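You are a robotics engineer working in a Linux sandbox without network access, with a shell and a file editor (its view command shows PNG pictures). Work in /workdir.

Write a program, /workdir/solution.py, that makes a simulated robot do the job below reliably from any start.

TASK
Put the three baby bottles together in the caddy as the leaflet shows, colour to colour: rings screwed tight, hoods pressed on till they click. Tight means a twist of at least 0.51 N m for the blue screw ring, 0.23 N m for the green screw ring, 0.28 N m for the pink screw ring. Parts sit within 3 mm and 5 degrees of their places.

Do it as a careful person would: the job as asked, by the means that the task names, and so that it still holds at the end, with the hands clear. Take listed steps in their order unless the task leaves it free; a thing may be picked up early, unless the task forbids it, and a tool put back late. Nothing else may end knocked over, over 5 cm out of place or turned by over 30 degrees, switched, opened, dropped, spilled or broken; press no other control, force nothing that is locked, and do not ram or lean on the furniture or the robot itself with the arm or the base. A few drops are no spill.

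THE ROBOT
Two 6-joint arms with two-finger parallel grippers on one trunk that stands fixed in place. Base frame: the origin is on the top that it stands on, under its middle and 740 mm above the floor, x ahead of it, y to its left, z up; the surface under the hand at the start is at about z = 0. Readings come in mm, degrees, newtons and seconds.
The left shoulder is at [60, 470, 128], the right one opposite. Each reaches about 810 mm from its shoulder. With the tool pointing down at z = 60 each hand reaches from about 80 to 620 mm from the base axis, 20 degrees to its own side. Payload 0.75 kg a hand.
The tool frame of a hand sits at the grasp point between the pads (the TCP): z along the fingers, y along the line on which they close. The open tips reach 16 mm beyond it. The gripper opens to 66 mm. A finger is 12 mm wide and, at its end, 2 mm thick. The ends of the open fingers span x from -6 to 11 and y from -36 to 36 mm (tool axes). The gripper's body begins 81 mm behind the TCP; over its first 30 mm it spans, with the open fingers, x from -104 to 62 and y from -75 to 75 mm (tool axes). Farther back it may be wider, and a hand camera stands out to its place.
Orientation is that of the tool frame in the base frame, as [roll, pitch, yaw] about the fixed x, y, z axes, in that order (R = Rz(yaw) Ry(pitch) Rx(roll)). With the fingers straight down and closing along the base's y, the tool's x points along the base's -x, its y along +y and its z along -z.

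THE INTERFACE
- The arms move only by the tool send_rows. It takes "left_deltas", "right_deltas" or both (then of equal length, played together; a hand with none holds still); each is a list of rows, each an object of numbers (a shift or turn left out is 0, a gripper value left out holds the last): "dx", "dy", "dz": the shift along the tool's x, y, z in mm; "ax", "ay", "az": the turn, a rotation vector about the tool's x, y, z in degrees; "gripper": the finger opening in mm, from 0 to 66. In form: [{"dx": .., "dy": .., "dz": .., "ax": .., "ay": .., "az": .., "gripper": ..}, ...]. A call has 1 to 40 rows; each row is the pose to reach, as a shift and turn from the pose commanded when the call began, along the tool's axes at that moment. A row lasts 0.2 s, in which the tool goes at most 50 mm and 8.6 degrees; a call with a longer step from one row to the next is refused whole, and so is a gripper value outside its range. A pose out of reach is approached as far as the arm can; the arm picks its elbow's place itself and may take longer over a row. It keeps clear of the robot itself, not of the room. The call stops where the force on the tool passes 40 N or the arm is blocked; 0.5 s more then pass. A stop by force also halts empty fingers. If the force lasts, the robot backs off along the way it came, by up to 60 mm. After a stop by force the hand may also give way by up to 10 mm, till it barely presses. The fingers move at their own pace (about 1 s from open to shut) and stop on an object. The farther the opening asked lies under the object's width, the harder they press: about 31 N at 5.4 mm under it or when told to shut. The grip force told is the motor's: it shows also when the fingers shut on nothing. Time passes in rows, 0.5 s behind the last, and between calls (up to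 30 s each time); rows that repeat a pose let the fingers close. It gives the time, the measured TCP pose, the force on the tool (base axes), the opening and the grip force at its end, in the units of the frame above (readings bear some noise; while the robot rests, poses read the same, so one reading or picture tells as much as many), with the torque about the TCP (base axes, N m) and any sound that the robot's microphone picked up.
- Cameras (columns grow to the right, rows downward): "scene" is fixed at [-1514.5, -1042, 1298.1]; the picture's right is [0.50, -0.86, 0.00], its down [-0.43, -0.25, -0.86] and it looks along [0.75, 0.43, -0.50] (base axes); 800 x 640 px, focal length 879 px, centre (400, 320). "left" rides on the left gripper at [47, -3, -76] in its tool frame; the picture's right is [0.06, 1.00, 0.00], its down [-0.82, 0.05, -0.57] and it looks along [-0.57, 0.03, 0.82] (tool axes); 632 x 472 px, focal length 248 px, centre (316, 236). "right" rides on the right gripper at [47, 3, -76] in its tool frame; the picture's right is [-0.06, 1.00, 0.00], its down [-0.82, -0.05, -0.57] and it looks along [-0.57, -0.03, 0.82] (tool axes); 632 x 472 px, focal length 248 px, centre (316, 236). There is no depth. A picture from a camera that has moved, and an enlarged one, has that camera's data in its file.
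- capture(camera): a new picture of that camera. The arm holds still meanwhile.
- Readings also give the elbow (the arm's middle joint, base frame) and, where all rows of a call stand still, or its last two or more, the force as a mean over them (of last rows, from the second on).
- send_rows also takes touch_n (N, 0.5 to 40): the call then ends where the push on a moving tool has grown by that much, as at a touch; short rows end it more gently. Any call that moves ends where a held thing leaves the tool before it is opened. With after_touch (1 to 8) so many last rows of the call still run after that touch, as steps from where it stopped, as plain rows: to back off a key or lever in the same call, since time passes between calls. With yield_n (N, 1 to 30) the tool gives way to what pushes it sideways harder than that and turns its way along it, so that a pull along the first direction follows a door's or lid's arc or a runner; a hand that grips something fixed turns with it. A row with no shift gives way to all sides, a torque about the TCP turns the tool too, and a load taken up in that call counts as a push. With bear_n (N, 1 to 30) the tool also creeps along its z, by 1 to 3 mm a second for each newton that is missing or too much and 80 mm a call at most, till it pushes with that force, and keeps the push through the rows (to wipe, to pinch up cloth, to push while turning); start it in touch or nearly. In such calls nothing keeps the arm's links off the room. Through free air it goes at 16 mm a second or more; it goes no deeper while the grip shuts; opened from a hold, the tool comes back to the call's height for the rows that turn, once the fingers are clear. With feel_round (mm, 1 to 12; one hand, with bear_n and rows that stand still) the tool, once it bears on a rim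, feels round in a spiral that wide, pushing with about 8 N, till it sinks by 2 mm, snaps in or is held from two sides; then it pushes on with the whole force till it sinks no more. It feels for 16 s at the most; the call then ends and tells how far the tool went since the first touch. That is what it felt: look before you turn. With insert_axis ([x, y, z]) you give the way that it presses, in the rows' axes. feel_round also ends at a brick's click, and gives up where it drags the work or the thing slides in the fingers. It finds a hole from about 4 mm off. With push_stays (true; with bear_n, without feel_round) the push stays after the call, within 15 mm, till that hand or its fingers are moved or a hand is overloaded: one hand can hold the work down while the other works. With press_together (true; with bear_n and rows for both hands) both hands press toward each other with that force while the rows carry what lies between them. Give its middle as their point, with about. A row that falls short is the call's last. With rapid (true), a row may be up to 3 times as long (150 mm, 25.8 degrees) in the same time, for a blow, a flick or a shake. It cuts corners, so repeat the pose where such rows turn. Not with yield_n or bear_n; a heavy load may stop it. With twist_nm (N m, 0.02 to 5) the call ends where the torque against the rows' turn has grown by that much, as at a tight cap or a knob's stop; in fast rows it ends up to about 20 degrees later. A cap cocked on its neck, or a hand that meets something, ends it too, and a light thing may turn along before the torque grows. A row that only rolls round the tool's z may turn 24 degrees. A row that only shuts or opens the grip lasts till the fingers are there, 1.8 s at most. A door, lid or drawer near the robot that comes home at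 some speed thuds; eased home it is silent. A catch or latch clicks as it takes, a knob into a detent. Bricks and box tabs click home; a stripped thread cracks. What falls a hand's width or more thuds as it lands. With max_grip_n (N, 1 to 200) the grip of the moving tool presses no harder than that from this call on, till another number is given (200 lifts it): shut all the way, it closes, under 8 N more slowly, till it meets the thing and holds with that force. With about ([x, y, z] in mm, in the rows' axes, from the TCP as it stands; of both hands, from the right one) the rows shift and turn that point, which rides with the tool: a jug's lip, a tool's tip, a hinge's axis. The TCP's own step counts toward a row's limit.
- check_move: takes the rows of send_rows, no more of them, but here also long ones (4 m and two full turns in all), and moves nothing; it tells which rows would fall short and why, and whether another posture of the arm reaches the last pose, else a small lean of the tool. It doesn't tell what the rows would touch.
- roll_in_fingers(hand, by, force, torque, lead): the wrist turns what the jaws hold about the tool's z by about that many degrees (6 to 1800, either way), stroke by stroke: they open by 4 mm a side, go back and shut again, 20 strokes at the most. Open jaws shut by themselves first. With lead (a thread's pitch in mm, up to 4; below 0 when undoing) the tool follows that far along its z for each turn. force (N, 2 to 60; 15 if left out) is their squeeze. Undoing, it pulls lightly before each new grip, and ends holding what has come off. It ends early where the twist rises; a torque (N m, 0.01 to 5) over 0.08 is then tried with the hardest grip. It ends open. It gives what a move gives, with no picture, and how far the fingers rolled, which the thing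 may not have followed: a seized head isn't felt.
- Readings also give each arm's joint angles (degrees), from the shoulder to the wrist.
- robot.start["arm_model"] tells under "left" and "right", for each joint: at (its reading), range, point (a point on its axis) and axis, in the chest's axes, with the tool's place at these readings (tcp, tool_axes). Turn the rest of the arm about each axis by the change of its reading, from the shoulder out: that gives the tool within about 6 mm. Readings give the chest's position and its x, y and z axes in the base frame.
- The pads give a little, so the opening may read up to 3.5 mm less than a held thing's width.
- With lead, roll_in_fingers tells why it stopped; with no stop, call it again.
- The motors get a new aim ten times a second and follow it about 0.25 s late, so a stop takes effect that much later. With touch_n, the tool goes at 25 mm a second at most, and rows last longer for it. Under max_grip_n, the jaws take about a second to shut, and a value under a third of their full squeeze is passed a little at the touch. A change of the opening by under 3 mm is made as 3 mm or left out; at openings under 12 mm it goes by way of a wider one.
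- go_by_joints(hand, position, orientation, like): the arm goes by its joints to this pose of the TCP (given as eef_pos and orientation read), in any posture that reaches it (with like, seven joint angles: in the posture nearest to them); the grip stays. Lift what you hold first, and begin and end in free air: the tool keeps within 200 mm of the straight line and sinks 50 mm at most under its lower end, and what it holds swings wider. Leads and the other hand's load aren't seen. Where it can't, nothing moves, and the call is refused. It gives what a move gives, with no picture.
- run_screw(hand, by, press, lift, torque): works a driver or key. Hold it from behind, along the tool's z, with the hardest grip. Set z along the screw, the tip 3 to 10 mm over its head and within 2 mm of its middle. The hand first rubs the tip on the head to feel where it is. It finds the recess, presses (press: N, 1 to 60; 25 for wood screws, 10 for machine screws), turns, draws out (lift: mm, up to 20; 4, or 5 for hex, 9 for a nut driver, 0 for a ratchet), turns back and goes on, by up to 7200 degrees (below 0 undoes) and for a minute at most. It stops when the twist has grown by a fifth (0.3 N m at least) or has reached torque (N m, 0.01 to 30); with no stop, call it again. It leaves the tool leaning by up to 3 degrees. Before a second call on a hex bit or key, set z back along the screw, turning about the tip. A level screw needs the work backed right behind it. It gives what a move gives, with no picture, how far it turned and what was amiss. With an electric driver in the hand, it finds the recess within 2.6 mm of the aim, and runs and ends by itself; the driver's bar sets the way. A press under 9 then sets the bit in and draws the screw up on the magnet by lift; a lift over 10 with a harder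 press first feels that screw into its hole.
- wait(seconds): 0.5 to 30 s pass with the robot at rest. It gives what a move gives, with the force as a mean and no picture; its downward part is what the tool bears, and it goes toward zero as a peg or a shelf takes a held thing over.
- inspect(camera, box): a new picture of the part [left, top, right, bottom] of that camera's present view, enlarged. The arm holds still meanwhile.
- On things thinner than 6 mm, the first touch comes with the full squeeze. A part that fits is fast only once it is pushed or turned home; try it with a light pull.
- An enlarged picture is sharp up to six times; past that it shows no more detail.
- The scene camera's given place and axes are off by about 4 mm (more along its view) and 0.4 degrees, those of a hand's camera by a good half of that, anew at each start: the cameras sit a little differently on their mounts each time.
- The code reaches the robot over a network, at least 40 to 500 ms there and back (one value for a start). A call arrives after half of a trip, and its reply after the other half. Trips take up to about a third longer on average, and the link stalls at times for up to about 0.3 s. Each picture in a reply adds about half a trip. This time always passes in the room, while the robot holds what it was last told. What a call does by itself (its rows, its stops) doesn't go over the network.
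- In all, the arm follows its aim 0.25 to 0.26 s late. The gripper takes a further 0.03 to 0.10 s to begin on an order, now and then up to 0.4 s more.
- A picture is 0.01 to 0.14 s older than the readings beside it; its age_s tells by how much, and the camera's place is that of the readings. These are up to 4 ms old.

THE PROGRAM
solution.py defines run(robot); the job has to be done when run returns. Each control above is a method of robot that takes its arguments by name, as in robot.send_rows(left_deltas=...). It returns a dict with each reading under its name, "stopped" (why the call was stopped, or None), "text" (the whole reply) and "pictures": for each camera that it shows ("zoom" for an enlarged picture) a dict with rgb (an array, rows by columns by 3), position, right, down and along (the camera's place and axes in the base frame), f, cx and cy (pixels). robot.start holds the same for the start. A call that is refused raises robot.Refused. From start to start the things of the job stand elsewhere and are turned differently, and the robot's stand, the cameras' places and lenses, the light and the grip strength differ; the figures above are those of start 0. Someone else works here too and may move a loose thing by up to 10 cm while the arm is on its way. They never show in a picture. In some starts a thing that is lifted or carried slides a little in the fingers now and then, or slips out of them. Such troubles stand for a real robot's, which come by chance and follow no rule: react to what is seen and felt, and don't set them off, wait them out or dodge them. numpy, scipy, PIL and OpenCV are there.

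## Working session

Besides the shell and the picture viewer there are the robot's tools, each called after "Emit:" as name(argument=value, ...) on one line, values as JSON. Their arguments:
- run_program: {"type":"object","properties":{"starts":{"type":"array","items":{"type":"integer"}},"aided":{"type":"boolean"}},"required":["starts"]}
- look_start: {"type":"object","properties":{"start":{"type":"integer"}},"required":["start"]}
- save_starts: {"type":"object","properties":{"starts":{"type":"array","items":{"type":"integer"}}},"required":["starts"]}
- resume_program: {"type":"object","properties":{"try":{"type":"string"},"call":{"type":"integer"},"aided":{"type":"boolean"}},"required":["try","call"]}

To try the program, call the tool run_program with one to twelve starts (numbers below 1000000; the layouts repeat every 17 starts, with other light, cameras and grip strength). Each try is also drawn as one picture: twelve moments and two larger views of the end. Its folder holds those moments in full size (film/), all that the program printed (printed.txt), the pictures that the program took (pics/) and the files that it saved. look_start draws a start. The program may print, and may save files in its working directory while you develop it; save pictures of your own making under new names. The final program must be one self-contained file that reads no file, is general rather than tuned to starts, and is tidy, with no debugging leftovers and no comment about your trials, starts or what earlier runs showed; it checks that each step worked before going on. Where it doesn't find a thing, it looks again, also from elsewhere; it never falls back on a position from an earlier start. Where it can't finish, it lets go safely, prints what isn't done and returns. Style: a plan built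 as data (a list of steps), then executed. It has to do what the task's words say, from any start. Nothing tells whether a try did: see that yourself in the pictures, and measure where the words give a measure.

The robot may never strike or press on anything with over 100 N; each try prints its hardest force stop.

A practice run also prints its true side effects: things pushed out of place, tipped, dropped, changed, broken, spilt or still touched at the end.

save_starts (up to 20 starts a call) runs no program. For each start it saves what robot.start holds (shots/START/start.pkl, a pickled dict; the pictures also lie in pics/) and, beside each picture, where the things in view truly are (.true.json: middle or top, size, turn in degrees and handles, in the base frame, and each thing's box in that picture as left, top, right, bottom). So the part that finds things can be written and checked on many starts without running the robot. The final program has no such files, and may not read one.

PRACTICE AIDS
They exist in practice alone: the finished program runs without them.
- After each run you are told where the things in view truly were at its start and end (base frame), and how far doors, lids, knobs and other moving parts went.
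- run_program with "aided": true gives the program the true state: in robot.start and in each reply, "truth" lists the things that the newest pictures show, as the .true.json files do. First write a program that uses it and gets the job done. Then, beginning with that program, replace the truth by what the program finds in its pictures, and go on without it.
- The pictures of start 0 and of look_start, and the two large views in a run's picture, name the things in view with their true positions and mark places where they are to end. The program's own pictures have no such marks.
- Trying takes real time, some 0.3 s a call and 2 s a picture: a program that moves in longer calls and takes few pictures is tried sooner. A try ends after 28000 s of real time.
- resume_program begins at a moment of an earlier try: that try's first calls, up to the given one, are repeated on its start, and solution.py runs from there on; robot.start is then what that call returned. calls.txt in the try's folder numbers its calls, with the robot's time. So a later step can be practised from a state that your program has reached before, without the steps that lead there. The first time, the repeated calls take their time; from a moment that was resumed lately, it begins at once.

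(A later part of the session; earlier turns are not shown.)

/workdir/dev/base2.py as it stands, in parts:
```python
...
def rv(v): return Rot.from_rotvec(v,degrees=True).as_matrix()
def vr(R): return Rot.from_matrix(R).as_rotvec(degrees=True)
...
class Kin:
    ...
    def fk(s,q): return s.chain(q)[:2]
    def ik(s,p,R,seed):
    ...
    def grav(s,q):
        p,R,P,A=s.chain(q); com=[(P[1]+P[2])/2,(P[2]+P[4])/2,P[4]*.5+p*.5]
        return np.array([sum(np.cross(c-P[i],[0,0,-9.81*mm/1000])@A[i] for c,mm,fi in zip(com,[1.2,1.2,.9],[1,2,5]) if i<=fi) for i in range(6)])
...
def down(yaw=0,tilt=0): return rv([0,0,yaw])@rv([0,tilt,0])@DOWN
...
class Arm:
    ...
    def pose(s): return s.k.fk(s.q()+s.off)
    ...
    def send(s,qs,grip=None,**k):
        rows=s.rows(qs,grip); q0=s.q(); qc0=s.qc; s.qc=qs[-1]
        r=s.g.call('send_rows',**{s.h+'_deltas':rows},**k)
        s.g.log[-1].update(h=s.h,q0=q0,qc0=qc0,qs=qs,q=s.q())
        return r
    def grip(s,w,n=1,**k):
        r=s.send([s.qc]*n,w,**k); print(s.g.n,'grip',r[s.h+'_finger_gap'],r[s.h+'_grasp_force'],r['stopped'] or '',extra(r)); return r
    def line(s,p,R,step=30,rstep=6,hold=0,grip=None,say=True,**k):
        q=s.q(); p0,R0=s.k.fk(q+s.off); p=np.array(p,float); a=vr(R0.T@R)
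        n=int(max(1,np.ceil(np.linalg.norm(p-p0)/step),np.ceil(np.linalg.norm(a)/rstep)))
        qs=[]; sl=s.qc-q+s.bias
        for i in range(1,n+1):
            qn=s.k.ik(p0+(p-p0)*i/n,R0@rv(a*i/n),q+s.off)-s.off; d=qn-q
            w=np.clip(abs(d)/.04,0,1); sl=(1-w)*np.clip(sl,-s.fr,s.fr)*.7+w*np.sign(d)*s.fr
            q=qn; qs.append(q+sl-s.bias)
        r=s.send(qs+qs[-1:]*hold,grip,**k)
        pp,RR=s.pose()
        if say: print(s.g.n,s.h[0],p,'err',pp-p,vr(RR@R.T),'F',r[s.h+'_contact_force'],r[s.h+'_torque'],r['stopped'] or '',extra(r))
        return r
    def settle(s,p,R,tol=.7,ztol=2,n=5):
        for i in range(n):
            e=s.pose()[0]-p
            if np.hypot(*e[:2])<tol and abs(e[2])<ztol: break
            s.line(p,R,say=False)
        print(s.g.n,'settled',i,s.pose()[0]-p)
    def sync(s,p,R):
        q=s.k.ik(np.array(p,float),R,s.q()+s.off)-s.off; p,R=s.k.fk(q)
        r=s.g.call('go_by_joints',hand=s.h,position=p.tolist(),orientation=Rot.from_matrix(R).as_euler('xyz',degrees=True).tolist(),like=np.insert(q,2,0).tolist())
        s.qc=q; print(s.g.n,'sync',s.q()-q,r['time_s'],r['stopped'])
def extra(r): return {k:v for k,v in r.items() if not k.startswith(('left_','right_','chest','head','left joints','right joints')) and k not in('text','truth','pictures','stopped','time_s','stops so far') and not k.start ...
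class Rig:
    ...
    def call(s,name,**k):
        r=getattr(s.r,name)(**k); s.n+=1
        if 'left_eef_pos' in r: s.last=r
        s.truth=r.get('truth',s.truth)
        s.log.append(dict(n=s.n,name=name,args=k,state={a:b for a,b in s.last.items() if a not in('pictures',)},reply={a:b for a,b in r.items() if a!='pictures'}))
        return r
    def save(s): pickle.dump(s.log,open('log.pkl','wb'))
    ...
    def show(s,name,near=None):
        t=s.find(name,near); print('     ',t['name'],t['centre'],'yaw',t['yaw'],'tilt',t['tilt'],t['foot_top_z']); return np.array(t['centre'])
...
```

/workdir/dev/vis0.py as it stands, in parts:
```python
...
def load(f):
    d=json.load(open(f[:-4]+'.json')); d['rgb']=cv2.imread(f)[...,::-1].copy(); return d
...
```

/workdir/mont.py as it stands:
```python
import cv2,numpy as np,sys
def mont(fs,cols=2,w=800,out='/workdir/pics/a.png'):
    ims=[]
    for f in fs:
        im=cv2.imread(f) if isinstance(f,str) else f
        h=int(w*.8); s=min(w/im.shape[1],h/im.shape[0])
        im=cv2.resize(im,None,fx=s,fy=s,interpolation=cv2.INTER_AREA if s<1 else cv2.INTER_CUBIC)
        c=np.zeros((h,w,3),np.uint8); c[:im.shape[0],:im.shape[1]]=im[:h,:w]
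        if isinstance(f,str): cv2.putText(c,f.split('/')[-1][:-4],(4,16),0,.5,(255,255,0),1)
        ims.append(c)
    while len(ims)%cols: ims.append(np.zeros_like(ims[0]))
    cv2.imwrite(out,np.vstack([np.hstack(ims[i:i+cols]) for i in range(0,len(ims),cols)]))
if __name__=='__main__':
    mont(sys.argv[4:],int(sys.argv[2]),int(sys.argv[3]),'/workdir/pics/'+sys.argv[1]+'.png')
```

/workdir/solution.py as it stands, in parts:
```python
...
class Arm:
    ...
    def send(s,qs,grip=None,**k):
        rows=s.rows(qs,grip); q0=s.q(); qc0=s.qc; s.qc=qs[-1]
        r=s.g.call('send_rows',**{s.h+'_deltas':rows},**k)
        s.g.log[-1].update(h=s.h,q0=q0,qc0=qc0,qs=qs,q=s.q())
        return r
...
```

```bash
cd /workdir; python3 - <<'E'
import sys,pickle,numpy as np
sys.path.insert(0,'/workdir/dev')
from base2 import *
for run in ('runs/011_start14','runs/011_start3'):
  L=pickle.load(open(run+'/log.pkl','rb'))
  for h in('left','right'):
    k=Kin(h); D=[l for l in L if l.get('h')==h]
    for j in (0,2,4,5):
        X=[];y=[];Q=[];QC=[]
        for l in D:
            qs=np.array([l['qc0']]+list(l['qs'])); d=l['q'][j]-l['q0'][j]; dd=np.diff(qs[:,j])
            if abs(d)<.15 or np.sign(dd[-1])!=np.sign(d): continue
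            s=np.sign(d); X.append([1,-s,s*min(abs(dd[-1]),3)]); y.append(l['q'][j]-qs[-1,j]); Q.append(l['q'][j]); QC.append(qs[-1,j])
        X=np.array(X);y=np.array(y)
        w=np.linalg.lstsq(X,y,rcond=None)[0]; r=y-X@w
        out=[]
        for v in (np.array(Q),np.array(QC)):
            f=np.arange(.01,6,.0005); P=abs(np.exp(2j*np.pi*f[:,None]*v)@r)**2/len(r)/r.var(); out.append((round(1/f[P.argmax()],3),round(P.max(),1)))
        print(h,j,len(y),w,r.std().round(2),out, 'lag1',np.corrcoef(r[1:],r[:-1])[0,1].round(2))
E
```

```text
left 0 46 [ 0.    0.04 -0.1 ] 0.13 [(np.float64(43.478), np.float64(8.3)), (np.float64(42.553), np.float64(8.3))] lag1 0.2
left 2 60 [ 0.37  0.48 -0.05] 0.22 [(np.float64(7.937), np.float64(8.3)), (np.float64(8.065), np.float64(7.8))] lag1 0.22
left 4 59 [ 0.04  0.11 -0.09] 0.16 [(np.float64(0.32), np.float64(6.0)), (np.float64(0.528), np.float64(5.5))] lag1 0.05
left 5 46 [-0.03  0.13 -0.05] 0.17 [(np.float64(0.324), np.float64(7.1)), (np.float64(0.176), np.float64(5.7))] lag1 -0.09
right 0 49 [-0.04  0.07 -0.11] 0.13 [(np.float64(0.238), np.float64(7.4)), (np.float64(0.207), np.float64(9.7))] lag1 0.19
right 2 55 [ 0.43  0.44 -0.1 ] 0.23 [(np.float64(64.516), np.float64(10.7)), (np.float64(66.667), np.float64(10.4))] lag1 0.34
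right 4 58 [-0.01  0.25 -0.08] 0.17 [(np.float64(0.309), np.float64(5.2)), (np.float64(0.333), np.float64(5.4))] lag1 0.13
right 5 54 [-0.02  0.06 -0.08] 0.17 [(np.float64(0.176), np.float64(7.0)), (np.float64(0.213), np.float64(8.4))] lag1 0.23
left 0 45 [-0.    0.12 -0.05] 0.14 [(np.float64(4.484), np.float64(6.3)), (np.float64(0.184), np.float64(8.3))] lag1 0.09
left 2 61 [ 0.32  0.4  -0.08] 0.23 [(np.float64(37.736), np.float64(7.3)), (np.float64(39.216), np.float64(6.9))] lag1 0.54
left 4 56 [ 0.1   0.21 -0.09] 0.19 [(np.float64(0.681), np.float64(3.9)), (np.float64(1.122), np.float64(6.7))] lag1 0.36
left 5 56 [ 0.02  0.1  -0.09] 0.18 [(np.float64(1.702), np.float64(9.1)), (np.float64(0.527), np.float64(5.7))] lag1 0.01
right 0 45 [-0.02  0.06 -0.06] 0.12 [(np.float64(0.426), np.float64(7.2)), (np.float64(0.203), np.float64(6.1))] lag1 0.08
right 2 54 [ 0.39  0.52 -0.03] 0.22 [(np.float64(4.264), np.float64(6.7)), (np.float64(4.376), np.float64(6.6))] lag1 0.4
right 4 59 [ 0.01  0.17 -0.06] 0.2 [(np.float64(4.274), np.float64(6.2)), (np.float64(0.261), np.float64(5.1))] lag1 0.26
right 5 55 [-0.03  0.08 -0.06] 0.19 [(np.float64(0.175), np.float64(8.1)), (np.float64(5.089), np.float64(6.9))] lag1 -0.2
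```

```bash
cd /workdir; python3 - <<'E'
import pickle
s=pickle.load(open('shots/5/start.pkl','rb')); print(s.keys()); print(s['text'][:1500])
src=open('dev/base2.py').read()
a=src.index('    def line(s,p,R'); b=src.index('    def settle')
new='''    def lead(s,q,sg):
        g=s.k.grav(q); return sg*(FR+.07*abs(g))-.11*g-BI
    def line(s,p,R,step=30,rstep=6,hold=0,grip=None,say=True,**k):
        q=s.q(); p0,R0=s.k.fk(q+s.off); p=np.array(p,float); a=vr(R0.T@R)
        n=int(max(1,np.ceil(np.linalg.norm(p-p0)/step),np.ceil(np.linalg.norm(a)/rstep)))
        qs=[]; mid=s.lead(q,0); sl=np.clip((s.qc-q-mid)/(s.lead(q,1)-mid),-1,1)
        for i in range(1,n+1):
            qn=s.k.ik(p0+(p-p0)*i/n,R0@rv(a*i/n),q+s.off)-s.off; d=qn-q
            w=np.clip(abs(d)/.04,0,1); sl=(1-w)*sl*.7+w*np.sign(d)
            q=qn; qs.append(q+s.lead(q,sl))
        r=s.send(qs+qs[-1:]*hold,grip,**k)
        pp,RR=s.pose()
        if say: print(s.g.n,s.h[0],p,'err',pp-p,vr(RR@R.T),'F',r[s.h+'_contact_force'],r[s.h+'_torque'],r['stopped'] or '',extra(r))
        if r['stopped']: s.qc=s.q()
        return r
    def raw(s,rows,**k):
        r=s.g.call('send_rows',**{s.h+'_deltas':rows},**k); s.tell(r); s.qc=s.q()+s.lead(s.q(),0); return r
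    def tell(s,r):
        p,R=s.pose(); print(s.g.n,s.h[0],'t',r['time_s'],p,'yaw',np.degrees(np.arctan2(-R[0,1],R[1,1])).round(1),'F',r[s.h+'_contact_force'],r[s.h+'_torque'],'gap',r[s.h+'_finger_gap'],r[s.h+'_grasp_force'],r['stopped'] or '',extra(r))
        odd=[l for l in r['text'].split('\\n') if not l.startswith(('left','right','chest','head','time_s'))]
        if odd: print('    ',odd)
'''
src=src[:a]+new+src[b:]
src=src.replace("KEYS=[","FR=np.array([.1,.45,.2,.08,.22,.12]); BI=np.array([0,.3,-.08,0,0,0]); Z=np.array([0,0,1.])\nKEYS=[")
src=src.replace("q=s.k.ik(np.array(p,float),R,s.q()+s.off)-s.off; p,R=s.k.fk(q)","q=s.k.ik(np.array(p,float),R,s.q()+s.off)-s.off; q=q+s.lead(q,0); p,R=s.k.fk(q)")
src=src.replace("def settle(s,p,R,tol=.7,ztol=2,n=5)","def settle(s,p,R,tol=.9,ztol=2,n=5)")
open('dev/base3.py','w').write(src)
E
cat dev/base3.py > solution.py; cat >> solution.py <<'E'
def run(robot):
  g=Rig(robot)
  try:
    L=Arm(g,'left',[0.06,-1.02,1.18,0.96,-1.43,-0.37]); A=Arm(g,'right',[0.59,0.28,0,-1.5,-0.25,0.7])
    L.sync([300,400,260],down()); A.sync([330,-273,240],down())
    e=np.array([np.cos(np.radians(-94)),np.sin(np.radians(-94)),0]); cup={c:np.array([332,-25,0])+e*84*i for c,i in(('blue',-1),('green',0),('pink',1))}
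    C=cup['blue']
    def go(a,p,R,step=30): a.line(p,R,step=step); a.settle(p,R)
    # bottle, tilted
    P=np.array([330,-273,0.]); R=down(60,-35)
    A.line(P+170*Z,R); go(A,P+130*Z,R); g.call('capture',camera='right'); go(A,P+76*Z,R,12); A.grip(0); g.show('blue baby')
    A.line(P+200*Z,R); g.show('blue baby'); g.call('capture',camera='right')
    A.line(C+200*Z,R); go(A,C+125*Z,R,15); c=g.show('blue baby'); g.call('capture',camera='right')
    T=C.copy(); T[:2]+=(C-c)[:2]; A.settle(T+125*Z,R); g.show('blue baby')
    A.line(T+82*Z,R,step=6); g.show('blue baby'); A.grip(66); A.line(T+200*Z,R,step=20); g.show('blue baby'); A.line([330,-273,240],down())
    # teat
    P=np.array([230,109,0.]); R=down(-50)
    L.line(P+150*Z,R); go(L,P+75*Z,R); g.call('capture',camera='left'); go(L,P+22*Z,R,12); L.grip(0,max_grip_n=12); g.show('teat',P); g.call('capture',camera='left')
    L.line(P+180*Z,R); g.show('teat',P); g.call('capture',camera='left')
    L.line(C+180*Z,R); go(L,C+150*Z,R,12); c=g.show('teat',C); g.call('capture',camera='left'); b=g.show('blue baby')
    T=C.copy(); T[:2]+=(b-c)[:2]; L.settle(T+150*Z,R); g.show('teat',C)
    for z in(142,137,133,129,125):
        L.line(T+z*Z,R,step=3); g.show('teat',C)
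    L.grip(60); g.show('teat',C); L.line(T+190*Z,R,step=15); g.show('teat',C); g.call('capture',camera='left')
    # ring
    P=np.array([397,216,0.]); L.grip(66,max_grip_n=200)
    L.line(P+190*Z,R); go(L,P+70*Z,R); g.call('capture',camera='left'); go(L,P+20*Z,R,12); L.grip(0); g.show('blue ring'); g.call('capture',camera='left')
    L.line(P+190*Z,R); g.show('blue ring'); g.call('capture',camera='left')
    L.line(C+190*Z,R); go(L,C+176*Z,R,12); c=g.show('blue ring'); g.call('capture',camera='left'); b=g.show('teat',C)
    T=C.copy(); T[:2]+=(b-c)[:2]; L.settle(T+176*Z,R); g.show('blue ring')
    for z in(160,150,142,137,133,129,125,120):
        L.line(T+z*Z,R,step=3); g.show('blue ring'); g.show('teat',C)
    g.call('capture',camera='left')
  finally: g.save()
E
```

```text
dict_keys(['stopped', 'text', 'time_s', 'left_eef_pos', 'left_orientation', 'left_contact_force', 'left_torque', 'left_finger_gap', 'left_grasp_force', 'left_joint angles', 'left_elbow', 'right_eef_pos', 'right_orientation', 'right_contact_force', 'right_torque', 'right_finger_gap', 'right_grasp_force', 'right_joint angles', 'right_elbow', 'chest position', 'chest axes', 'pictures', 'arm_model'])
time_s: 0.0
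left_eef_pos: [378.0, 179.4, 215.1]
left_orientation: [179.5, -0.6, 180.0]
left_contact_force: [1.0, 1.0, 0.3]
left_torque: [0.0, -0.01, -0.01]
left_finger_gap: 66.0
left_grasp_force: 0.1
left_joint angles: [42.4, 14.7, 0.0, 73.1, 0.1, 93.0, 42.4]
left_elbow: [159.2, 380.0, 403.0]
right_eef_pos: [335.9, -112.0, 214.5]
right_orientation: [-179.3, -0.5, -180.0]
right_contact_force: [-1.1, 0.3, 0.5]
right_torque: [0.05, -0.07, 0.0]
right_finger_gap: 66.0
right_grasp_force: 0.0
right_joint angles: [52.4, 19.4, 0.0, 66.2, 0.0, 95.3, 52.3]
right_elbow: [155.1, -347.2, 390.9]
chest position: [-0.1, -0.1, 128.0]
chest axes: [[1.0, 0.0, 0.0], [0.0, 1.0, 0.0], [0.0, 0.0, 1.0]]
```

Emit:
run_program(starts=[14], aided=true)

```text
start 14: the program crashed; ended at 28 s after 21 calls; force stops 0; side effects: none; picture: runs/012_start14/film.png
truly, at the start (base frame, mm): bottle caddy middle [332.0, -25.0, 17.0], turned -94.0 degrees; blue baby bottle middle [330.0, -273.0, 53.0], turned 10.0 degrees; bottle teat middle [256.0, 233.0, 20.0], turned -163.0 degrees; green baby bottle middle [176.0, -80.0, 53.0], turned -137.0 degrees; bottle teat middle [197.0, 5.0, 20.0], turned 69.0 degrees; pink baby bottle middle [435.0, -298.0, 53.0], turned -64.0 degrees; bottle teat middle [230.0, 109.0, 20.0], turned -54.0 degrees; blue screw ring middle [397.0, 216.0, 8.0], turned 137.0 degrees; blue bottle hood middle [229.0, -277.0, 26.0], turned -165.0 degrees; green screw ring middle [432.0, 102.0, 8.0], turned 38.0 degrees; green bottle hood middle [364.0, -540.0, 26.0], turned -125.0 degrees; pink screw ring middle [418.0, 372.0, 8.0], turned -166.0 degrees; pink bottle hood middle [346.0, -369.0, 26.0], turned 48.0 degrees; baby bottle leaflet middle [602.0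, 36.0, 133.0], turned -94.0 degrees
truly, at the end (base frame, mm): bottle caddy middle [332.0, -25.0, 17.0], turned -94.0 degrees; blue baby bottle middle [339.0, 59.0, 63.0], turned 10.0 degrees; bottle teat middle [256.0, 233.0, 20.0], turned -163.0 degrees; green baby bottle middle [176.0, -80.0, 53.0], turned -137.0 degrees; bottle teat middle [197.0, 5.0, 20.0], turned 69.0 degrees; pink baby bottle middle [435.0, -298.0, 53.0], turned -64.0 degrees; bottle teat middle [230.0, 109.0, 20.0], turned -54.0 degrees; blue screw ring middle [397.0, 216.0, 8.0], turned 137.0 degrees; blue bottle hood middle [229.0, -277.0, 26.0], turned -165.0 degrees; green screw ring middle [432.0, 102.0, 8.0], turned 38.0 degrees; pink screw ring middle [418.0, 372.0, 8.0], turned -166.0 degrees; pink bottle hood middle [346.0, -369.0, 26.0], turned 48.0 degrees; baby bottle leaflet middle [602.0, 36.0, 133.0], turned -94.0 degrees
1 sync [ 0.26  1.44 -0.13 -0.01  0.12  0.1 ] 2.0 None
2 sync [ 0.26  1.87 -0.25 -0.22 -0.24  0.21] 3.0 None
3 r [ 330. -273.  170.] err [-0.37 -0.39  0.36] [-0.21 -0.19 -0.07] F [10.3, 4.7, 2.8] [-0.16, 0.23, 0.16]  
4 r [ 330. -273.  130.] err [ 0.89 -0.62  0.49] [-0.25 -0.09  0.23] F [1.1, -0.4, 6.8] [-0.11, 0.19, 0.17]  
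5 settled 1 [ 0.87 -0.19 -0.3 ]
7 r [ 330. -273.   76.] err [1.06 0.16 1.2 ] [-0.22 -0.15  0.17] F [2.3, 0.2, 6.1] [-0.02, 0.22, 0.23]  
11 settled 4 [ 0.62 -0.54  0.09]
12 grip 47.7 32.2  
      blue baby bottle [330.0, -273.0, 54.0] yaw 10.0 tilt 0 [0.0, 107.0]
13 r [ 330. -273.  200.] err [ 0.08 -0.77  2.19] [-0.03 -0.03  0.04] F [-0.6, 1.3, -9.0] [0.11, -0.21, -0.13]  
      blue baby bottle [328.0, -273.0, 179.0] yaw 10.0 tilt 0 [126.0, 232.0]
15 r [337.86  58.8  200.  ] err [-0.69 -1.61 -1.52] [ 0.02  0.14 -0.16] F [-8.4, -16.4, -7.4] [0.26, -0.07, -0.01]  
16 r [337.86  58.8  125.  ] err [-0.74  0.35  0.46] [-0.14  0.29  0.15] F [1.1, 4.1, 5.3] [-0.33, 0.1, 0.01]  
16 settled 0 [-0.74  0.35  0.46]
      blue baby bottle [336.0, 59.0, 101.0] yaw 11.0 tilt 1 [48.0, 154.0]
18 settled 1 [-0.21 -0.33 -1.33]
      blue baby bottle [339.0, 58.0, 99.0] yaw 10.0 tilt 1 [46.0, 153.0]
19 r [339.72  58.59  82.  ] err [0.46 1.45 5.36] [ 0.45 -0.09 -0.03] F [1.0, 4.2, 14.0] [-0.51, 0.25, -0.05]  
      blue baby bottle [340.0, 60.0, 63.0] yaw 10.0 tilt 1 [10.0, 117.0]
20 grip 65.6 0.1  
Traceback (most recent call last):
  File "solution.py", line 125, in run
    A.line(T+82*Z,R,step=6); g.show('blue baby'); A.grip(66); A.line(T+200*Z,R,step=20); g.show('blue baby'); A.line([330,-273,240],down())
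                                                              ~~~~~~^^^^^^^^^^^^^^^^^^^
  File "solution.py", line 67, in line
    r=s.send(qs+qs[-1:]*hold,grip,**k)
  File "solution.py", line 52, in send
    r=s.g.call('send_rows',**{s.h+'_deltas':rows},**k)
  File "solution.py", line 93, in call
    r=getattr(s.r,name)(**k); s.n+=1
Refused: row 1 steps farther than a row can; nothing moved
```

```bash
cd /workdir; cat runs/012_start14/printed.txt; ls runs/012_start14/pics
```

```text
1 sync [ 0.26  1.44 -0.13 -0.01  0.12  0.1 ] 2.0 None
2 sync [ 0.26  1.87 -0.25 -0.22 -0.24  0.21] 3.0 None
3 r [ 330. -273.  170.] err [-0.37 -0.39  0.36] [-0.21 -0.19 -0.07] F [10.3, 4.7, 2.8] [-0.16, 0.23, 0.16]  
4 r [ 330. -273.  130.] err [ 0.89 -0.62  0.49] [-0.25 -0.09  0.23] F [1.1, -0.4, 6.8] [-0.11, 0.19, 0.17]  
5 settled 1 [ 0.87 -0.19 -0.3 ]
7 r [ 330. -273.   76.] err [1.06 0.16 1.2 ] [-0.22 -0.15  0.17] F [2.3, 0.2, 6.1] [-0.02, 0.22, 0.23]  
11 settled 4 [ 0.62 -0.54  0.09]
12 grip 47.7 32.2  
      blue baby bottle [330.0, -273.0, 54.0] yaw 10.0 tilt 0 [0.0, 107.0]
13 r [ 330. -273.  200.] err [ 0.08 -0.77  2.19] [-0.03 -0.03  0.04] F [-0.6, 1.3, -9.0] [0.11, -0.21, -0.13]  
      blue baby bottle [328.0, -273.0, 179.0] yaw 10.0 tilt 0 [126.0, 232.0]
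15 r [337.86  58.8  200.  ] err [-0.69 -1.61 -1.52] [ 0.02  0.14 -0.16] F [-8.4, -16.4, -7.4] [0.26, -0.07, -0.01]  
16 r [337.86  58.8  125.  ] err [-0.74  0.35  0.46] [-0.14  0.29  0.15] F [1.1, 4.1, 5.3] [-0.33, 0.1, 0.01]  
16 settled 0 [-0.74  0.35  0.46]
      blue baby bottle [336.0, 59.0, 101.0] yaw 11.0 tilt 1 [48.0, 154.0]
18 settled 1 [-0.21 -0.33 -1.33]
      blue baby bottle [339.0, 58.0, 99.0] yaw 10.0 tilt 1 [46.0, 153.0]
19 r [339.72  58.59  82.  ] err [0.46 1.45 5.36] [ 0.45 -0.09 -0.03] F [1.0, 4.2, 14.0] [-0.51, 0.25, -0.05]  
      blue baby bottle [340.0, 60.0, 63.0] yaw 10.0 tilt 1 [10.0, 117.0]
20 grip 65.6 0.1  
Traceback (most recent call last):
  File "solution.py", line 125, in run
    A.line(T+82*Z,R,step=6); g.show('blue baby'); A.grip(66); A.line(T+200*Z,R,step=20); g.show('blue baby'); A.line([330,-273,240],down())
                                                              ~~~~~~^^^^^^^^^^^^^^^^^^^
  File "solution.py", line 67, in line
    r=s.send(qs+qs[-1:]*hold,grip,**k)
  File "solution.py", line 52, in send
    r=s.g.call('send_rows',**{s.h+'_deltas':rows},**k)
  File "solution.py", line 93, in call
    r=getattr(s.r,name)(**k); s.n+=1
Refused: row 1 steps farther than a row can; nothing moved
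000_left.json
000_left.png
000_right.json
000_right.png
000_scene.json
000_scene.png
007_right.json
007_right.png
017_right.json
017_right.png
021_right.json
021_right.png
```

```bash
cd /workdir; python3 - <<'E'
for f in('dev/base3.py','solution.py'):
    src=open(f).read()
    src=src.replace("""        rows=s.rows(qs,grip); q0=s.q()""","""        full=[]; a=s.qc
        for b in qs:
            (p0,R0),(p1,R1)=s.k.fk(a),s.k.fk(b); n=int(max(np.linalg.norm(p1-p0)/45,np.linalg.norm(vr(R0.T@R1))/8))+1
            full+=[a+(b-a)*(i+1)/n for i in range(n)]; a=b
        qs=full
        rows=s.rows(qs,grip); q0=s.q()""")
    open(f,'w').write(src)
E
```

```text
(no output)
```

Emit:
run_program(starts=[14], aided=true)

```text
start 14: the program ran to its end; ended at 89 s after 68 calls; force stops 0; side effects: bb ring blue is still touched; picture: runs/013_start14/film.png
truly, at the start (base frame, mm): bottle caddy middle [332.0, -25.0, 17.0], turned -94.0 degrees; blue baby bottle middle [330.0, -273.0, 53.0], turned 10.0 degrees; bottle teat middle [256.0, 233.0, 20.0], turned -163.0 degrees; green baby bottle middle [176.0, -80.0, 53.0], turned -137.0 degrees; bottle teat middle [197.0, 5.0, 20.0], turned 69.0 degrees; pink baby bottle middle [435.0, -298.0, 53.0], turned -64.0 degrees; bottle teat middle [230.0, 109.0, 20.0], turned -54.0 degrees; blue screw ring middle [397.0, 216.0, 8.0], turned 137.0 degrees; blue bottle hood middle [229.0, -277.0, 26.0], turned -165.0 degrees; green screw ring middle [432.0, 102.0, 8.0], turned 38.0 degrees; green bottle hood middle [364.0, -540.0, 26.0], turned -125.0 degrees; pink screw ring middle [418.0, 372.0, 8.0], turned -166.0 degrees; pink bottle hood middle [346.0, -369.0, 26.0], turned 48.0 degrees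; baby bottle leaflet middle [602.0, 36.0, 133.0], turned -94.0 degrees
truly, at the end (base frame, mm): bottle caddy middle [332.0, -25.0, 17.0], turned -94.0 degrees; blue baby bottle middle [340.0, 58.0, 63.0], turned 11.0 degrees; bottle teat middle [256.0, 233.0, 20.0], turned -163.0 degrees; green baby bottle middle [176.0, -80.0, 53.0], turned -137.0 degrees; bottle teat middle [197.0, 5.0, 20.0], turned 69.0 degrees; pink baby bottle middle [435.0, -298.0, 53.0], turned -64.0 degrees; bottle teat middle [340.0, 58.0, 132.0], turned -56.0 degrees; blue screw ring middle [340.0, 58.0, 119.0], turned 138.0 degrees; blue bottle hood middle [229.0, -277.0, 26.0], turned -165.0 degrees; green screw ring middle [432.0, 102.0, 8.0], turned 38.0 degrees; green bottle hood middle [364.0, -540.0, 26.0], turned -125.0 degrees; pink screw ring middle [418.0, 372.0, 8.0], turned -166.0 degrees; pink bottle hood middle [346.0, -369.0, 26.0], turned 48.0 degrees; baby bottle leaflet middle [602.0, 36.0, 133.0], turned -94.0 degrees
.9, 16.4, -7.4] [-0.21, -0.18, -0.01]  
55 l [337.86  58.8  176.  ] err [-0.07 -0.44 -2.18] [0.26 0.08 0.1 ] F [13.3, -19.1, 4.9] [0.23, 0.21, -0.02]  
57 settled 2 [-0.06 -0.14  0.03]
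      blue screw ring [338.0, 59.0, 164.0] yaw 137.0 tilt 0 [156.0, 172.0]
      bottle teat [339.0, 59.0, 133.0] yaw -54.0 tilt 0 [113.0, 152.0]
59 settled 1 [-0.47 -0.54  0.64]
      blue screw ring [338.0, 59.0, 165.0] yaw 137.0 tilt 0 [157.0, 173.0]
60 l [338.86  58.8  160.  ] err [-0.71  0.71 -4.69] [0.19 0.16 0.16] F [6.2, -9.6, 5.1] [0.26, 0.18, 0.01]  
      blue screw ring [338.0, 60.0, 143.0] yaw 137.0 tilt 0 [135.0, 151.0]
      bottle teat [339.0, 59.0, 133.0] yaw -54.0 tilt 0 [113.0, 152.0]
61 l [338.86  58.8  150.  ] err [-0.31  0.32 -0.78] [0.04 0.03 0.19] F [1.6, -4.0, 5.7] [0.26, 0.26, 0.03]  
      blue screw ring [339.0, 60.0, 137.0] yaw 137.0 tilt 0 [129.0, 145.0]
      bottle teat [339.0, 59.0, 133.0] yaw -54.0 tilt 0 [113.0, 152.0]
62 l [338.86  58.8  142.  ] err [-0.22  0.34  0.23] [-0.04 -0.04  0.21] F [1.8, -2.7, 5.3] [0.25, 0.21, -0.02]  
      blue screw ring [339.0, 60.0, 130.0] yaw 137.0 tilt 0 [122.0, 138.0]
      bottle teat [339.0, 59.0, 133.0] yaw -54.0 tilt 0 [113.0, 152.0]
63 l [338.86  58.8  137.  ] err [-0.02  0.65 -0.06] [-0.04 -0.04  0.23] F [1.2, -3.3, 4.6] [0.25, 0.2, 0.03]  
      blue screw ring [339.0, 60.0, 125.0] yaw 137.0 tilt 0 [117.0, 133.0]
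      bottle teat [339.0, 59.0, 133.0] yaw -54.0 tilt 0 [113.0, 152.0]
64 l [338.86  58.8  133.  ] err [-0.32  0.24 -1.65] [0.19 0.15 0.04] F [-2.1, 2.3, 1.1] [-0.02, -0.05, 0.04]  
      blue screw ring [339.0, 60.0, 119.0] yaw 137.0 tilt 1 [111.0, 128.0]
      bottle teat [338.0, 61.0, 133.0] yaw -56.0 tilt 1 [113.0, 153.0]
65 l [338.86  58.8  129.  ] err [ 0.38 -0.15  1.86] [-0.11 -0.11 -0.05] F [11.2, -15.6, 4.0] [0.21, 0.2, -0.02]  
      blue screw ring [339.0, 59.0, 119.0] yaw 137.0 tilt 0 [111.0, 127.0]
      bottle teat [339.0, 60.0, 133.0] yaw -56.0 tilt 0 [113.0, 152.0]
66 l [338.86  58.8  125.  ] err [ 1.07 -0.74  5.78] [-0.42 -0.37  0.05] F [5.4, -7.3, 16.9] [0.33, 0.19, 0.03]  
      blue screw ring [340.0, 58.0, 119.0] yaw 137.0 tilt 0 [111.0, 127.0]
      bottle teat [339.0, 59.0, 132.0] yaw -56.0 tilt 0 [113.0, 152.0]
67 l [338.86  58.8  120.  ] err [ 1.36 -1.11 10.8 ] [-1.03 -0.89  0.07] F [6.2, -9.5, 20.6] [0.35, 0.22, 0.01]  
      blue screw ring [340.0, 58.0, 119.0] yaw 138.0 tilt 1 [110.0, 127.0]
      bottle teat [340.0, 58.0, 132.0] yaw -56.0 tilt 1 [113.0, 152.0]
```

```bash
cd /workdir; tail -n +22 runs/013_start14/printed.txt; ls runs/013_start14/pics | grep png
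```

```text
      blue baby bottle [339.0, 59.0, 63.0] yaw 11.0 tilt 0 [10.0, 116.0]
17 r [ 330. -273.  240.] err [ 0.48  1.59 -0.29] [-0.14 -0.05  0.14] F [9.8, 7.9, 5.0] [0.14, -0.23, 0.03]  
18 l [230. 109. 150.] err [0.99 1.38 0.34] [-0.15  0.05  0.26] F [-5.1, 10.3, -3.5] [0.3, 0.06, 0.03]  
19 l [230. 109.  75.] err [0.6  0.09 0.62] [-0.19  0.06 -0.03] F [2.3, -1.5, 5.1] [0.23, 0.18, 0.04]  
19 settled 0 [0.6  0.09 0.62]
21 l [230. 109.  22.] err [-0.43  0.32  1.19] [-0.16 -0.01 -0.  ] F [2.5, -1.3, 5.1] [0.2, 0.21, 0.01]  
21 settled 0 [-0.43  0.32  1.19]
22 grip 29.4 7.1  
      bottle teat [228.0, 108.0, 20.0] yaw -55.0 tilt 2 [0.0, 40.0]
24 l [230. 109. 180.] err [-0.43 -1.47 -1.64] [ 0.05 -0.02 -0.13] F [-0.3, -0.3, -6.4] [-0.23, -0.07, 0.01]  
      bottle teat [230.0, 106.0, 180.0] yaw -55.0 tilt 1 [160.0, 200.0]
26 l [337.86  58.8  180.  ] err [-3.49 -0.2   0.4 ] [-0.1   0.04 -0.1 ] F [-10.3, 14.8, -7.2] [-0.22, -0.07, 0.04]  
27 l [337.86  58.8  150.  ] err [ 1.09  0.21 -2.68] [ 0.32 -0.   -0.02] F [0.4, 0.0, 3.1] [0.13, 0.09, 0.03]  
30 settled 3 [-0.02 -0.78 -1.57]
      bottle teat [338.0, 59.0, 148.0] yaw -55.0 tilt 1 [128.0, 168.0]
      blue baby bottle [339.0, 59.0, 63.0] yaw 11.0 tilt 0 [10.0, 116.0]
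33 settled 2 [ 0.29 -0.09  0.14]
      bottle teat [339.0, 59.0, 149.0] yaw -55.0 tilt 1 [129.0, 170.0]
34 l [338.86  58.8  142.  ] err [-0.32  0.83 -3.77] [0.19 0.15 0.12] F [3.3, -5.0, 5.8] [0.27, 0.22, 0.0]  
      bottle teat [339.0, 60.0, 137.0] yaw -55.0 tilt 1 [117.0, 157.0]
35 l [338.86  58.8  137.  ] err [-0.32  0.74 -1.07] [ 0.19  0.14 -0.18] F [2.4, -3.7, 5.4] [0.26, 0.19, 0.01]  
      bottle teat [339.0, 60.0, 135.0] yaw -55.0 tilt 1 [115.0, 155.0]
36 l [338.86  58.8  133.  ] err [-0.02  0.35  0.75] [-0.04 -0.05 -0.16] F [7.5, -10.0, 14.9] [0.35, 0.3, -0.04]  
      bottle teat [339.0, 60.0, 133.0] yaw -55.0 tilt 1 [113.0, 153.0]
37 l [338.86  58.8  129.  ] err [0.26 0.07 4.86] [-0.42 -0.37 -0.15] F [7.5, -9.5, 18.4] [0.43, 0.32, 0.0]  
      bottle teat [339.0, 60.0, 133.0] yaw -55.0 tilt 2 [113.0, 153.0]
38 l [338.86  58.8  125.  ] err [ 0.15 -0.11  8.87] [-0.72 -0.63 -0.04] F [2.0, -3.1, 18.7] [0.23, 0.13, 0.0]  
      bottle teat [339.0, 59.0, 133.0] yaw -55.0 tilt 2 [113.0, 154.0]
39 grip 59.5 0.0  
      bottle teat [339.0, 59.0, 133.0] yaw -54.0 tilt 0 [113.0, 152.0]
40 l [338.86  58.8  190.  ] err [-0.13 -0.27 -1.04] [-0.11 -0.11  0.06] F [-12.1, 16.2, -7.4] [-0.22, -0.14, -0.02]  
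      bottle teat [339.0, 59.0, 133.0] yaw -54.0 tilt 0 [113.0, 152.0]
42 grip 65.6 0.1  
43 l [397. 216. 190.] err [-0.36 -1.46 -1.28] [-0.01 -0.06  0.11] F [12.2, -10.4, 3.6] [0.11, 0.3, 0.02]  
44 l [397. 216.  70.] err [0.05 0.58 1.54] [ 0.13 -0.05  0.14] F [0.8, -1.5, 4.3] [0.14, 0.25, -0.02]  
44 settled 0 [0.05 0.58 1.54]
46 l [397. 216.  20.] err [-0.52  1.1   0.28] [-0.03 -0.15 -0.13] F [2.4, -2.2, 5.0] [0.21, 0.21, -0.02]  
49 settled 3 [-0.41  0.59 -0.21]
50 grip 47.4 32.1  
      blue screw ring [398.0, 216.0, 8.0] yaw 137.0 tilt 0 [0.0, 16.0]
52 l [397. 216. 190.] err [-0.46 -0.16 -2.39] [-0.09 -0.13  0.02] F [-0.5, -0.4, -6.8] [-0.1, -0.21, 0.02]  
      blue screw ring [397.0, 217.0, 177.0] yaw 137.0 tilt 0 [169.0, 185.0]
54 l [337.86  58.8  190.  ] err [ 0.68 -0.58 -0.64] [-0.11 -0.11 -0.04] F [-11.9, 16.4, -7.4] [-0.21, -0.18, -0.01]  
55 l [337.86  58.8  176.  ] err [-0.07 -0.44 -2.18] [0.26 0.08 0.1 ] F [13.3, -19.1, 4.9] [0.23, 0.21, -0.02]  
57 settled 2 [-0.06 -0.14  0.03]
      blue screw ring [338.0, 59.0, 164.0] yaw 137.0 tilt 0 [156.0, 172.0]
      bottle teat [339.0, 59.0, 133.0] yaw -54.0 tilt 0 [113.0, 152.0]
59 settled 1 [-0.47 -0.54  0.64]
      blue screw ring [338.0, 59.0, 165.0] yaw 137.0 tilt 0 [157.0, 173.0]
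60 l [338.86  58.8  160.  ] err [-0.71  0.71 -4.69] [0.19 0.16 0.16] F [6.2, -9.6, 5.1] [0.26, 0.18, 0.01]  
      blue screw ring [338.0, 60.0, 143.0] yaw 137.0 tilt 0 [135.0, 151.0]
      bottle teat [339.0, 59.0, 133.0] yaw -54.0 tilt 0 [113.0, 152.0]
61 l [338.86  58.8  150.  ] err [-0.31  0.32 -0.78] [0.04 0.03 0.19] F [1.6, -4.0, 5.7] [0.26, 0.26, 0.03]  
      blue screw ring [339.0, 60.0, 137.0] yaw 137.0 tilt 0 [129.0, 145.0]
      bottle teat [339.0, 59.0, 133.0] yaw -54.0 tilt 0 [113.0, 152.0]
62 l [338.86  58.8  142.  ] err [-0.22  0.34  0.23] [-0.04 -0.04  0.21] F [1.8, -2.7, 5.3] [0.25, 0.21, -0.02]  
      blue screw ring [339.0, 60.0, 130.0] yaw 137.0 tilt 0 [122.0, 138.0]
      bottle teat [339.0, 59.0, 133.0] yaw -54.0 tilt 0 [113.0, 152.0]
63 l [338.86  58.8  137.  ] err [-0.02  0.65 -0.06] [-0.04 -0.04  0.23] F [1.2, -3.3, 4.6] [0.25, 0.2, 0.03]  
      blue screw ring [339.0, 60.0, 125.0] yaw 137.0 tilt 0 [117.0, 133.0]
      bottle teat [339.0, 59.0, 133.0] yaw -54.0 tilt 0 [113.0, 152.0]
64 l [338.86  58.8  133.  ] err [-0.32  0.24 -1.65] [0.19 0.15 0.04] F [-2.1, 2.3, 1.1] [-0.02, -0.05, 0.04]  
      blue screw ring [339.0, 60.0, 119.0] yaw 137.0 tilt 1 [111.0, 128.0]
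      bottle teat [338.0, 61.0, 133.0] yaw -56.0 tilt 1 [113.0, 153.0]
65 l [338.86  58.8  129.  ] err [ 0.38 -0.15  1.86] [-0.11 -0.11 -0.05] F [11.2, -15.6, 4.0] [0.21, 0.2, -0.02]  
      blue screw ring [339.0, 59.0, 119.0] yaw 137.0 tilt 0 [111.0, 127.0]
      bottle teat [339.0, 60.0, 133.0] yaw -56.0 tilt 0 [113.0, 152.0]
66 l [338.86  58.8  125.  ] err [ 1.07 -0.74  5.78] [-0.42 -0.37  0.05] F [5.4, -7.3, 16.9] [0.33, 0.19, 0.03]  
      blue screw ring [340.0, 58.0, 119.0] yaw 137.0 tilt 0 [111.0, 127.0]
      bottle teat [339.0, 59.0, 132.0] yaw -56.0 tilt 0 [113.0, 152.0]
67 l [338.86  58.8  120.  ] err [ 1.36 -1.11 10.8 ] [-1.03 -0.89  0.07] F [6.2, -9.5, 20.6] [0.35, 0.22, 0.01]  
      blue screw ring [340.0, 58.0, 119.0] yaw 138.0 tilt 1 [110.0, 127.0]
      bottle teat [340.0, 58.0, 132.0] yaw -56.0 tilt 1 [113.0, 152.0]
000_left.png
000_right.png
000_scene.png
006_right.png
011_right.png
015_right.png
025_left.png
029_left.png
032_left.png
039_left.png
051_left.png
056_left.png
063_left.png
065_left.png
071_left.png
084_left.png
```

```bash
cd /workdir; python3 mont.py a 4 500 $(ls runs/013_start14/pics/*.png | tail -n 13 | grep -v 065_left)
```

```text
(no output)
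```

View /workdir/pics/a.png

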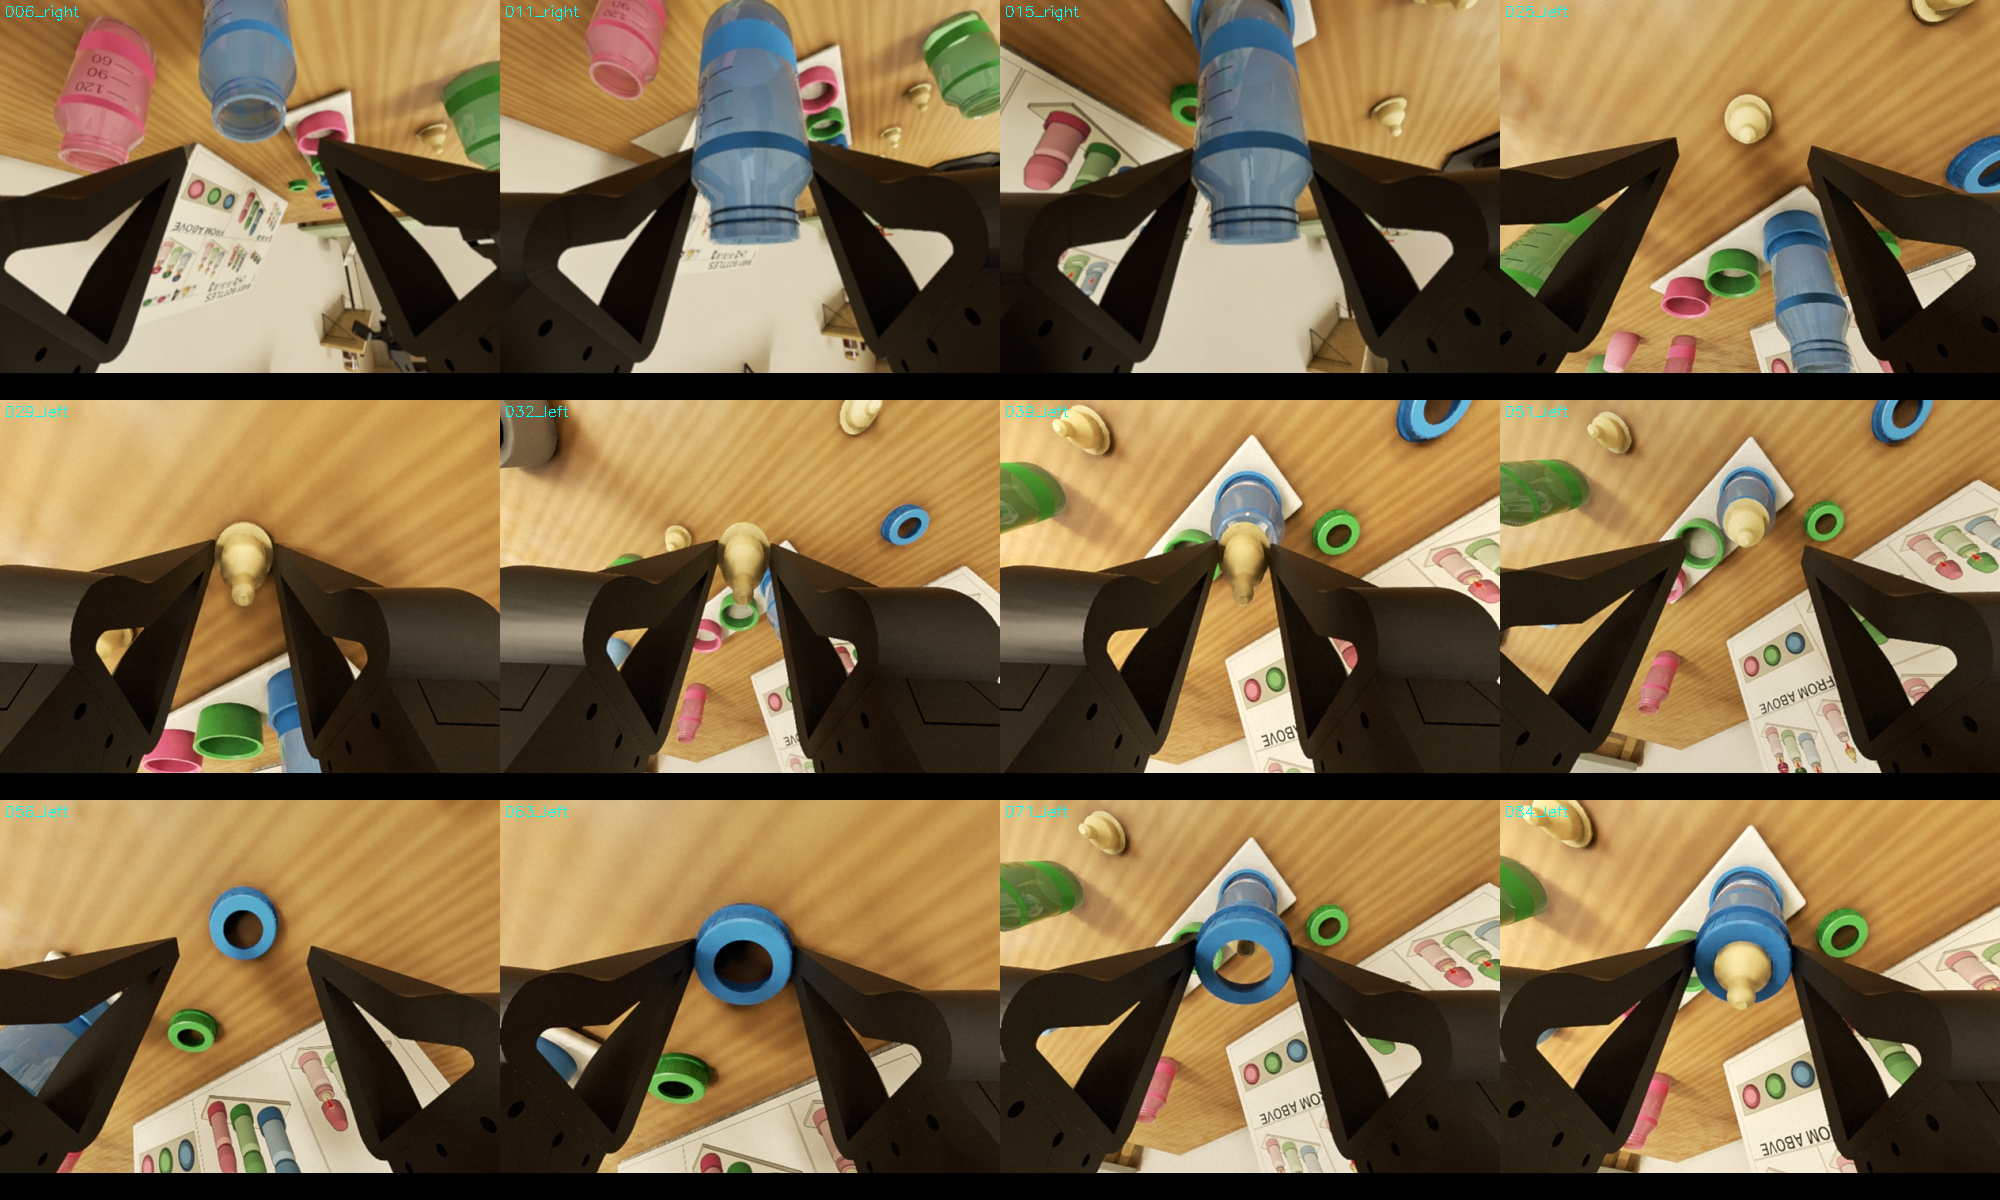

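```bash
cd /workdir; tail -n 8 runs/013_start14/calls.txt | cut -c1-200; cat dev/base3.py > solution.py; cat >> solution.py <<'E'
def run(robot):
  g=Rig(robot)
  try:
    L=Arm(g,'left',[0.06,-1.02,1.18,0.96,-1.43,-0.37]); A=Arm(g,'right',[0.59,0.28,0,-1.5,-0.25,0.7])
    C=np.array([339,59,0.])
    def st(): g.show('blue ring'); g.show('blue baby'); g.show('teat',C)
    print(robot.start['text'])
    for i in range(6):
        r=g.call('roll_in_fingers',hand='left',by=180,force=15,lead=3); L.tell(r); st()
    g.call('capture',camera='left')
  finally: g.save()
E
```

```text
61 81.3 s send_rows
62 82.6 s send_rows
63 83.7 s send_rows
64 84.8 s send_rows
65 85.6 s send_rows
66 86.7 s send_rows
67 88.2 s send_rows
68 88.4 s capture
```

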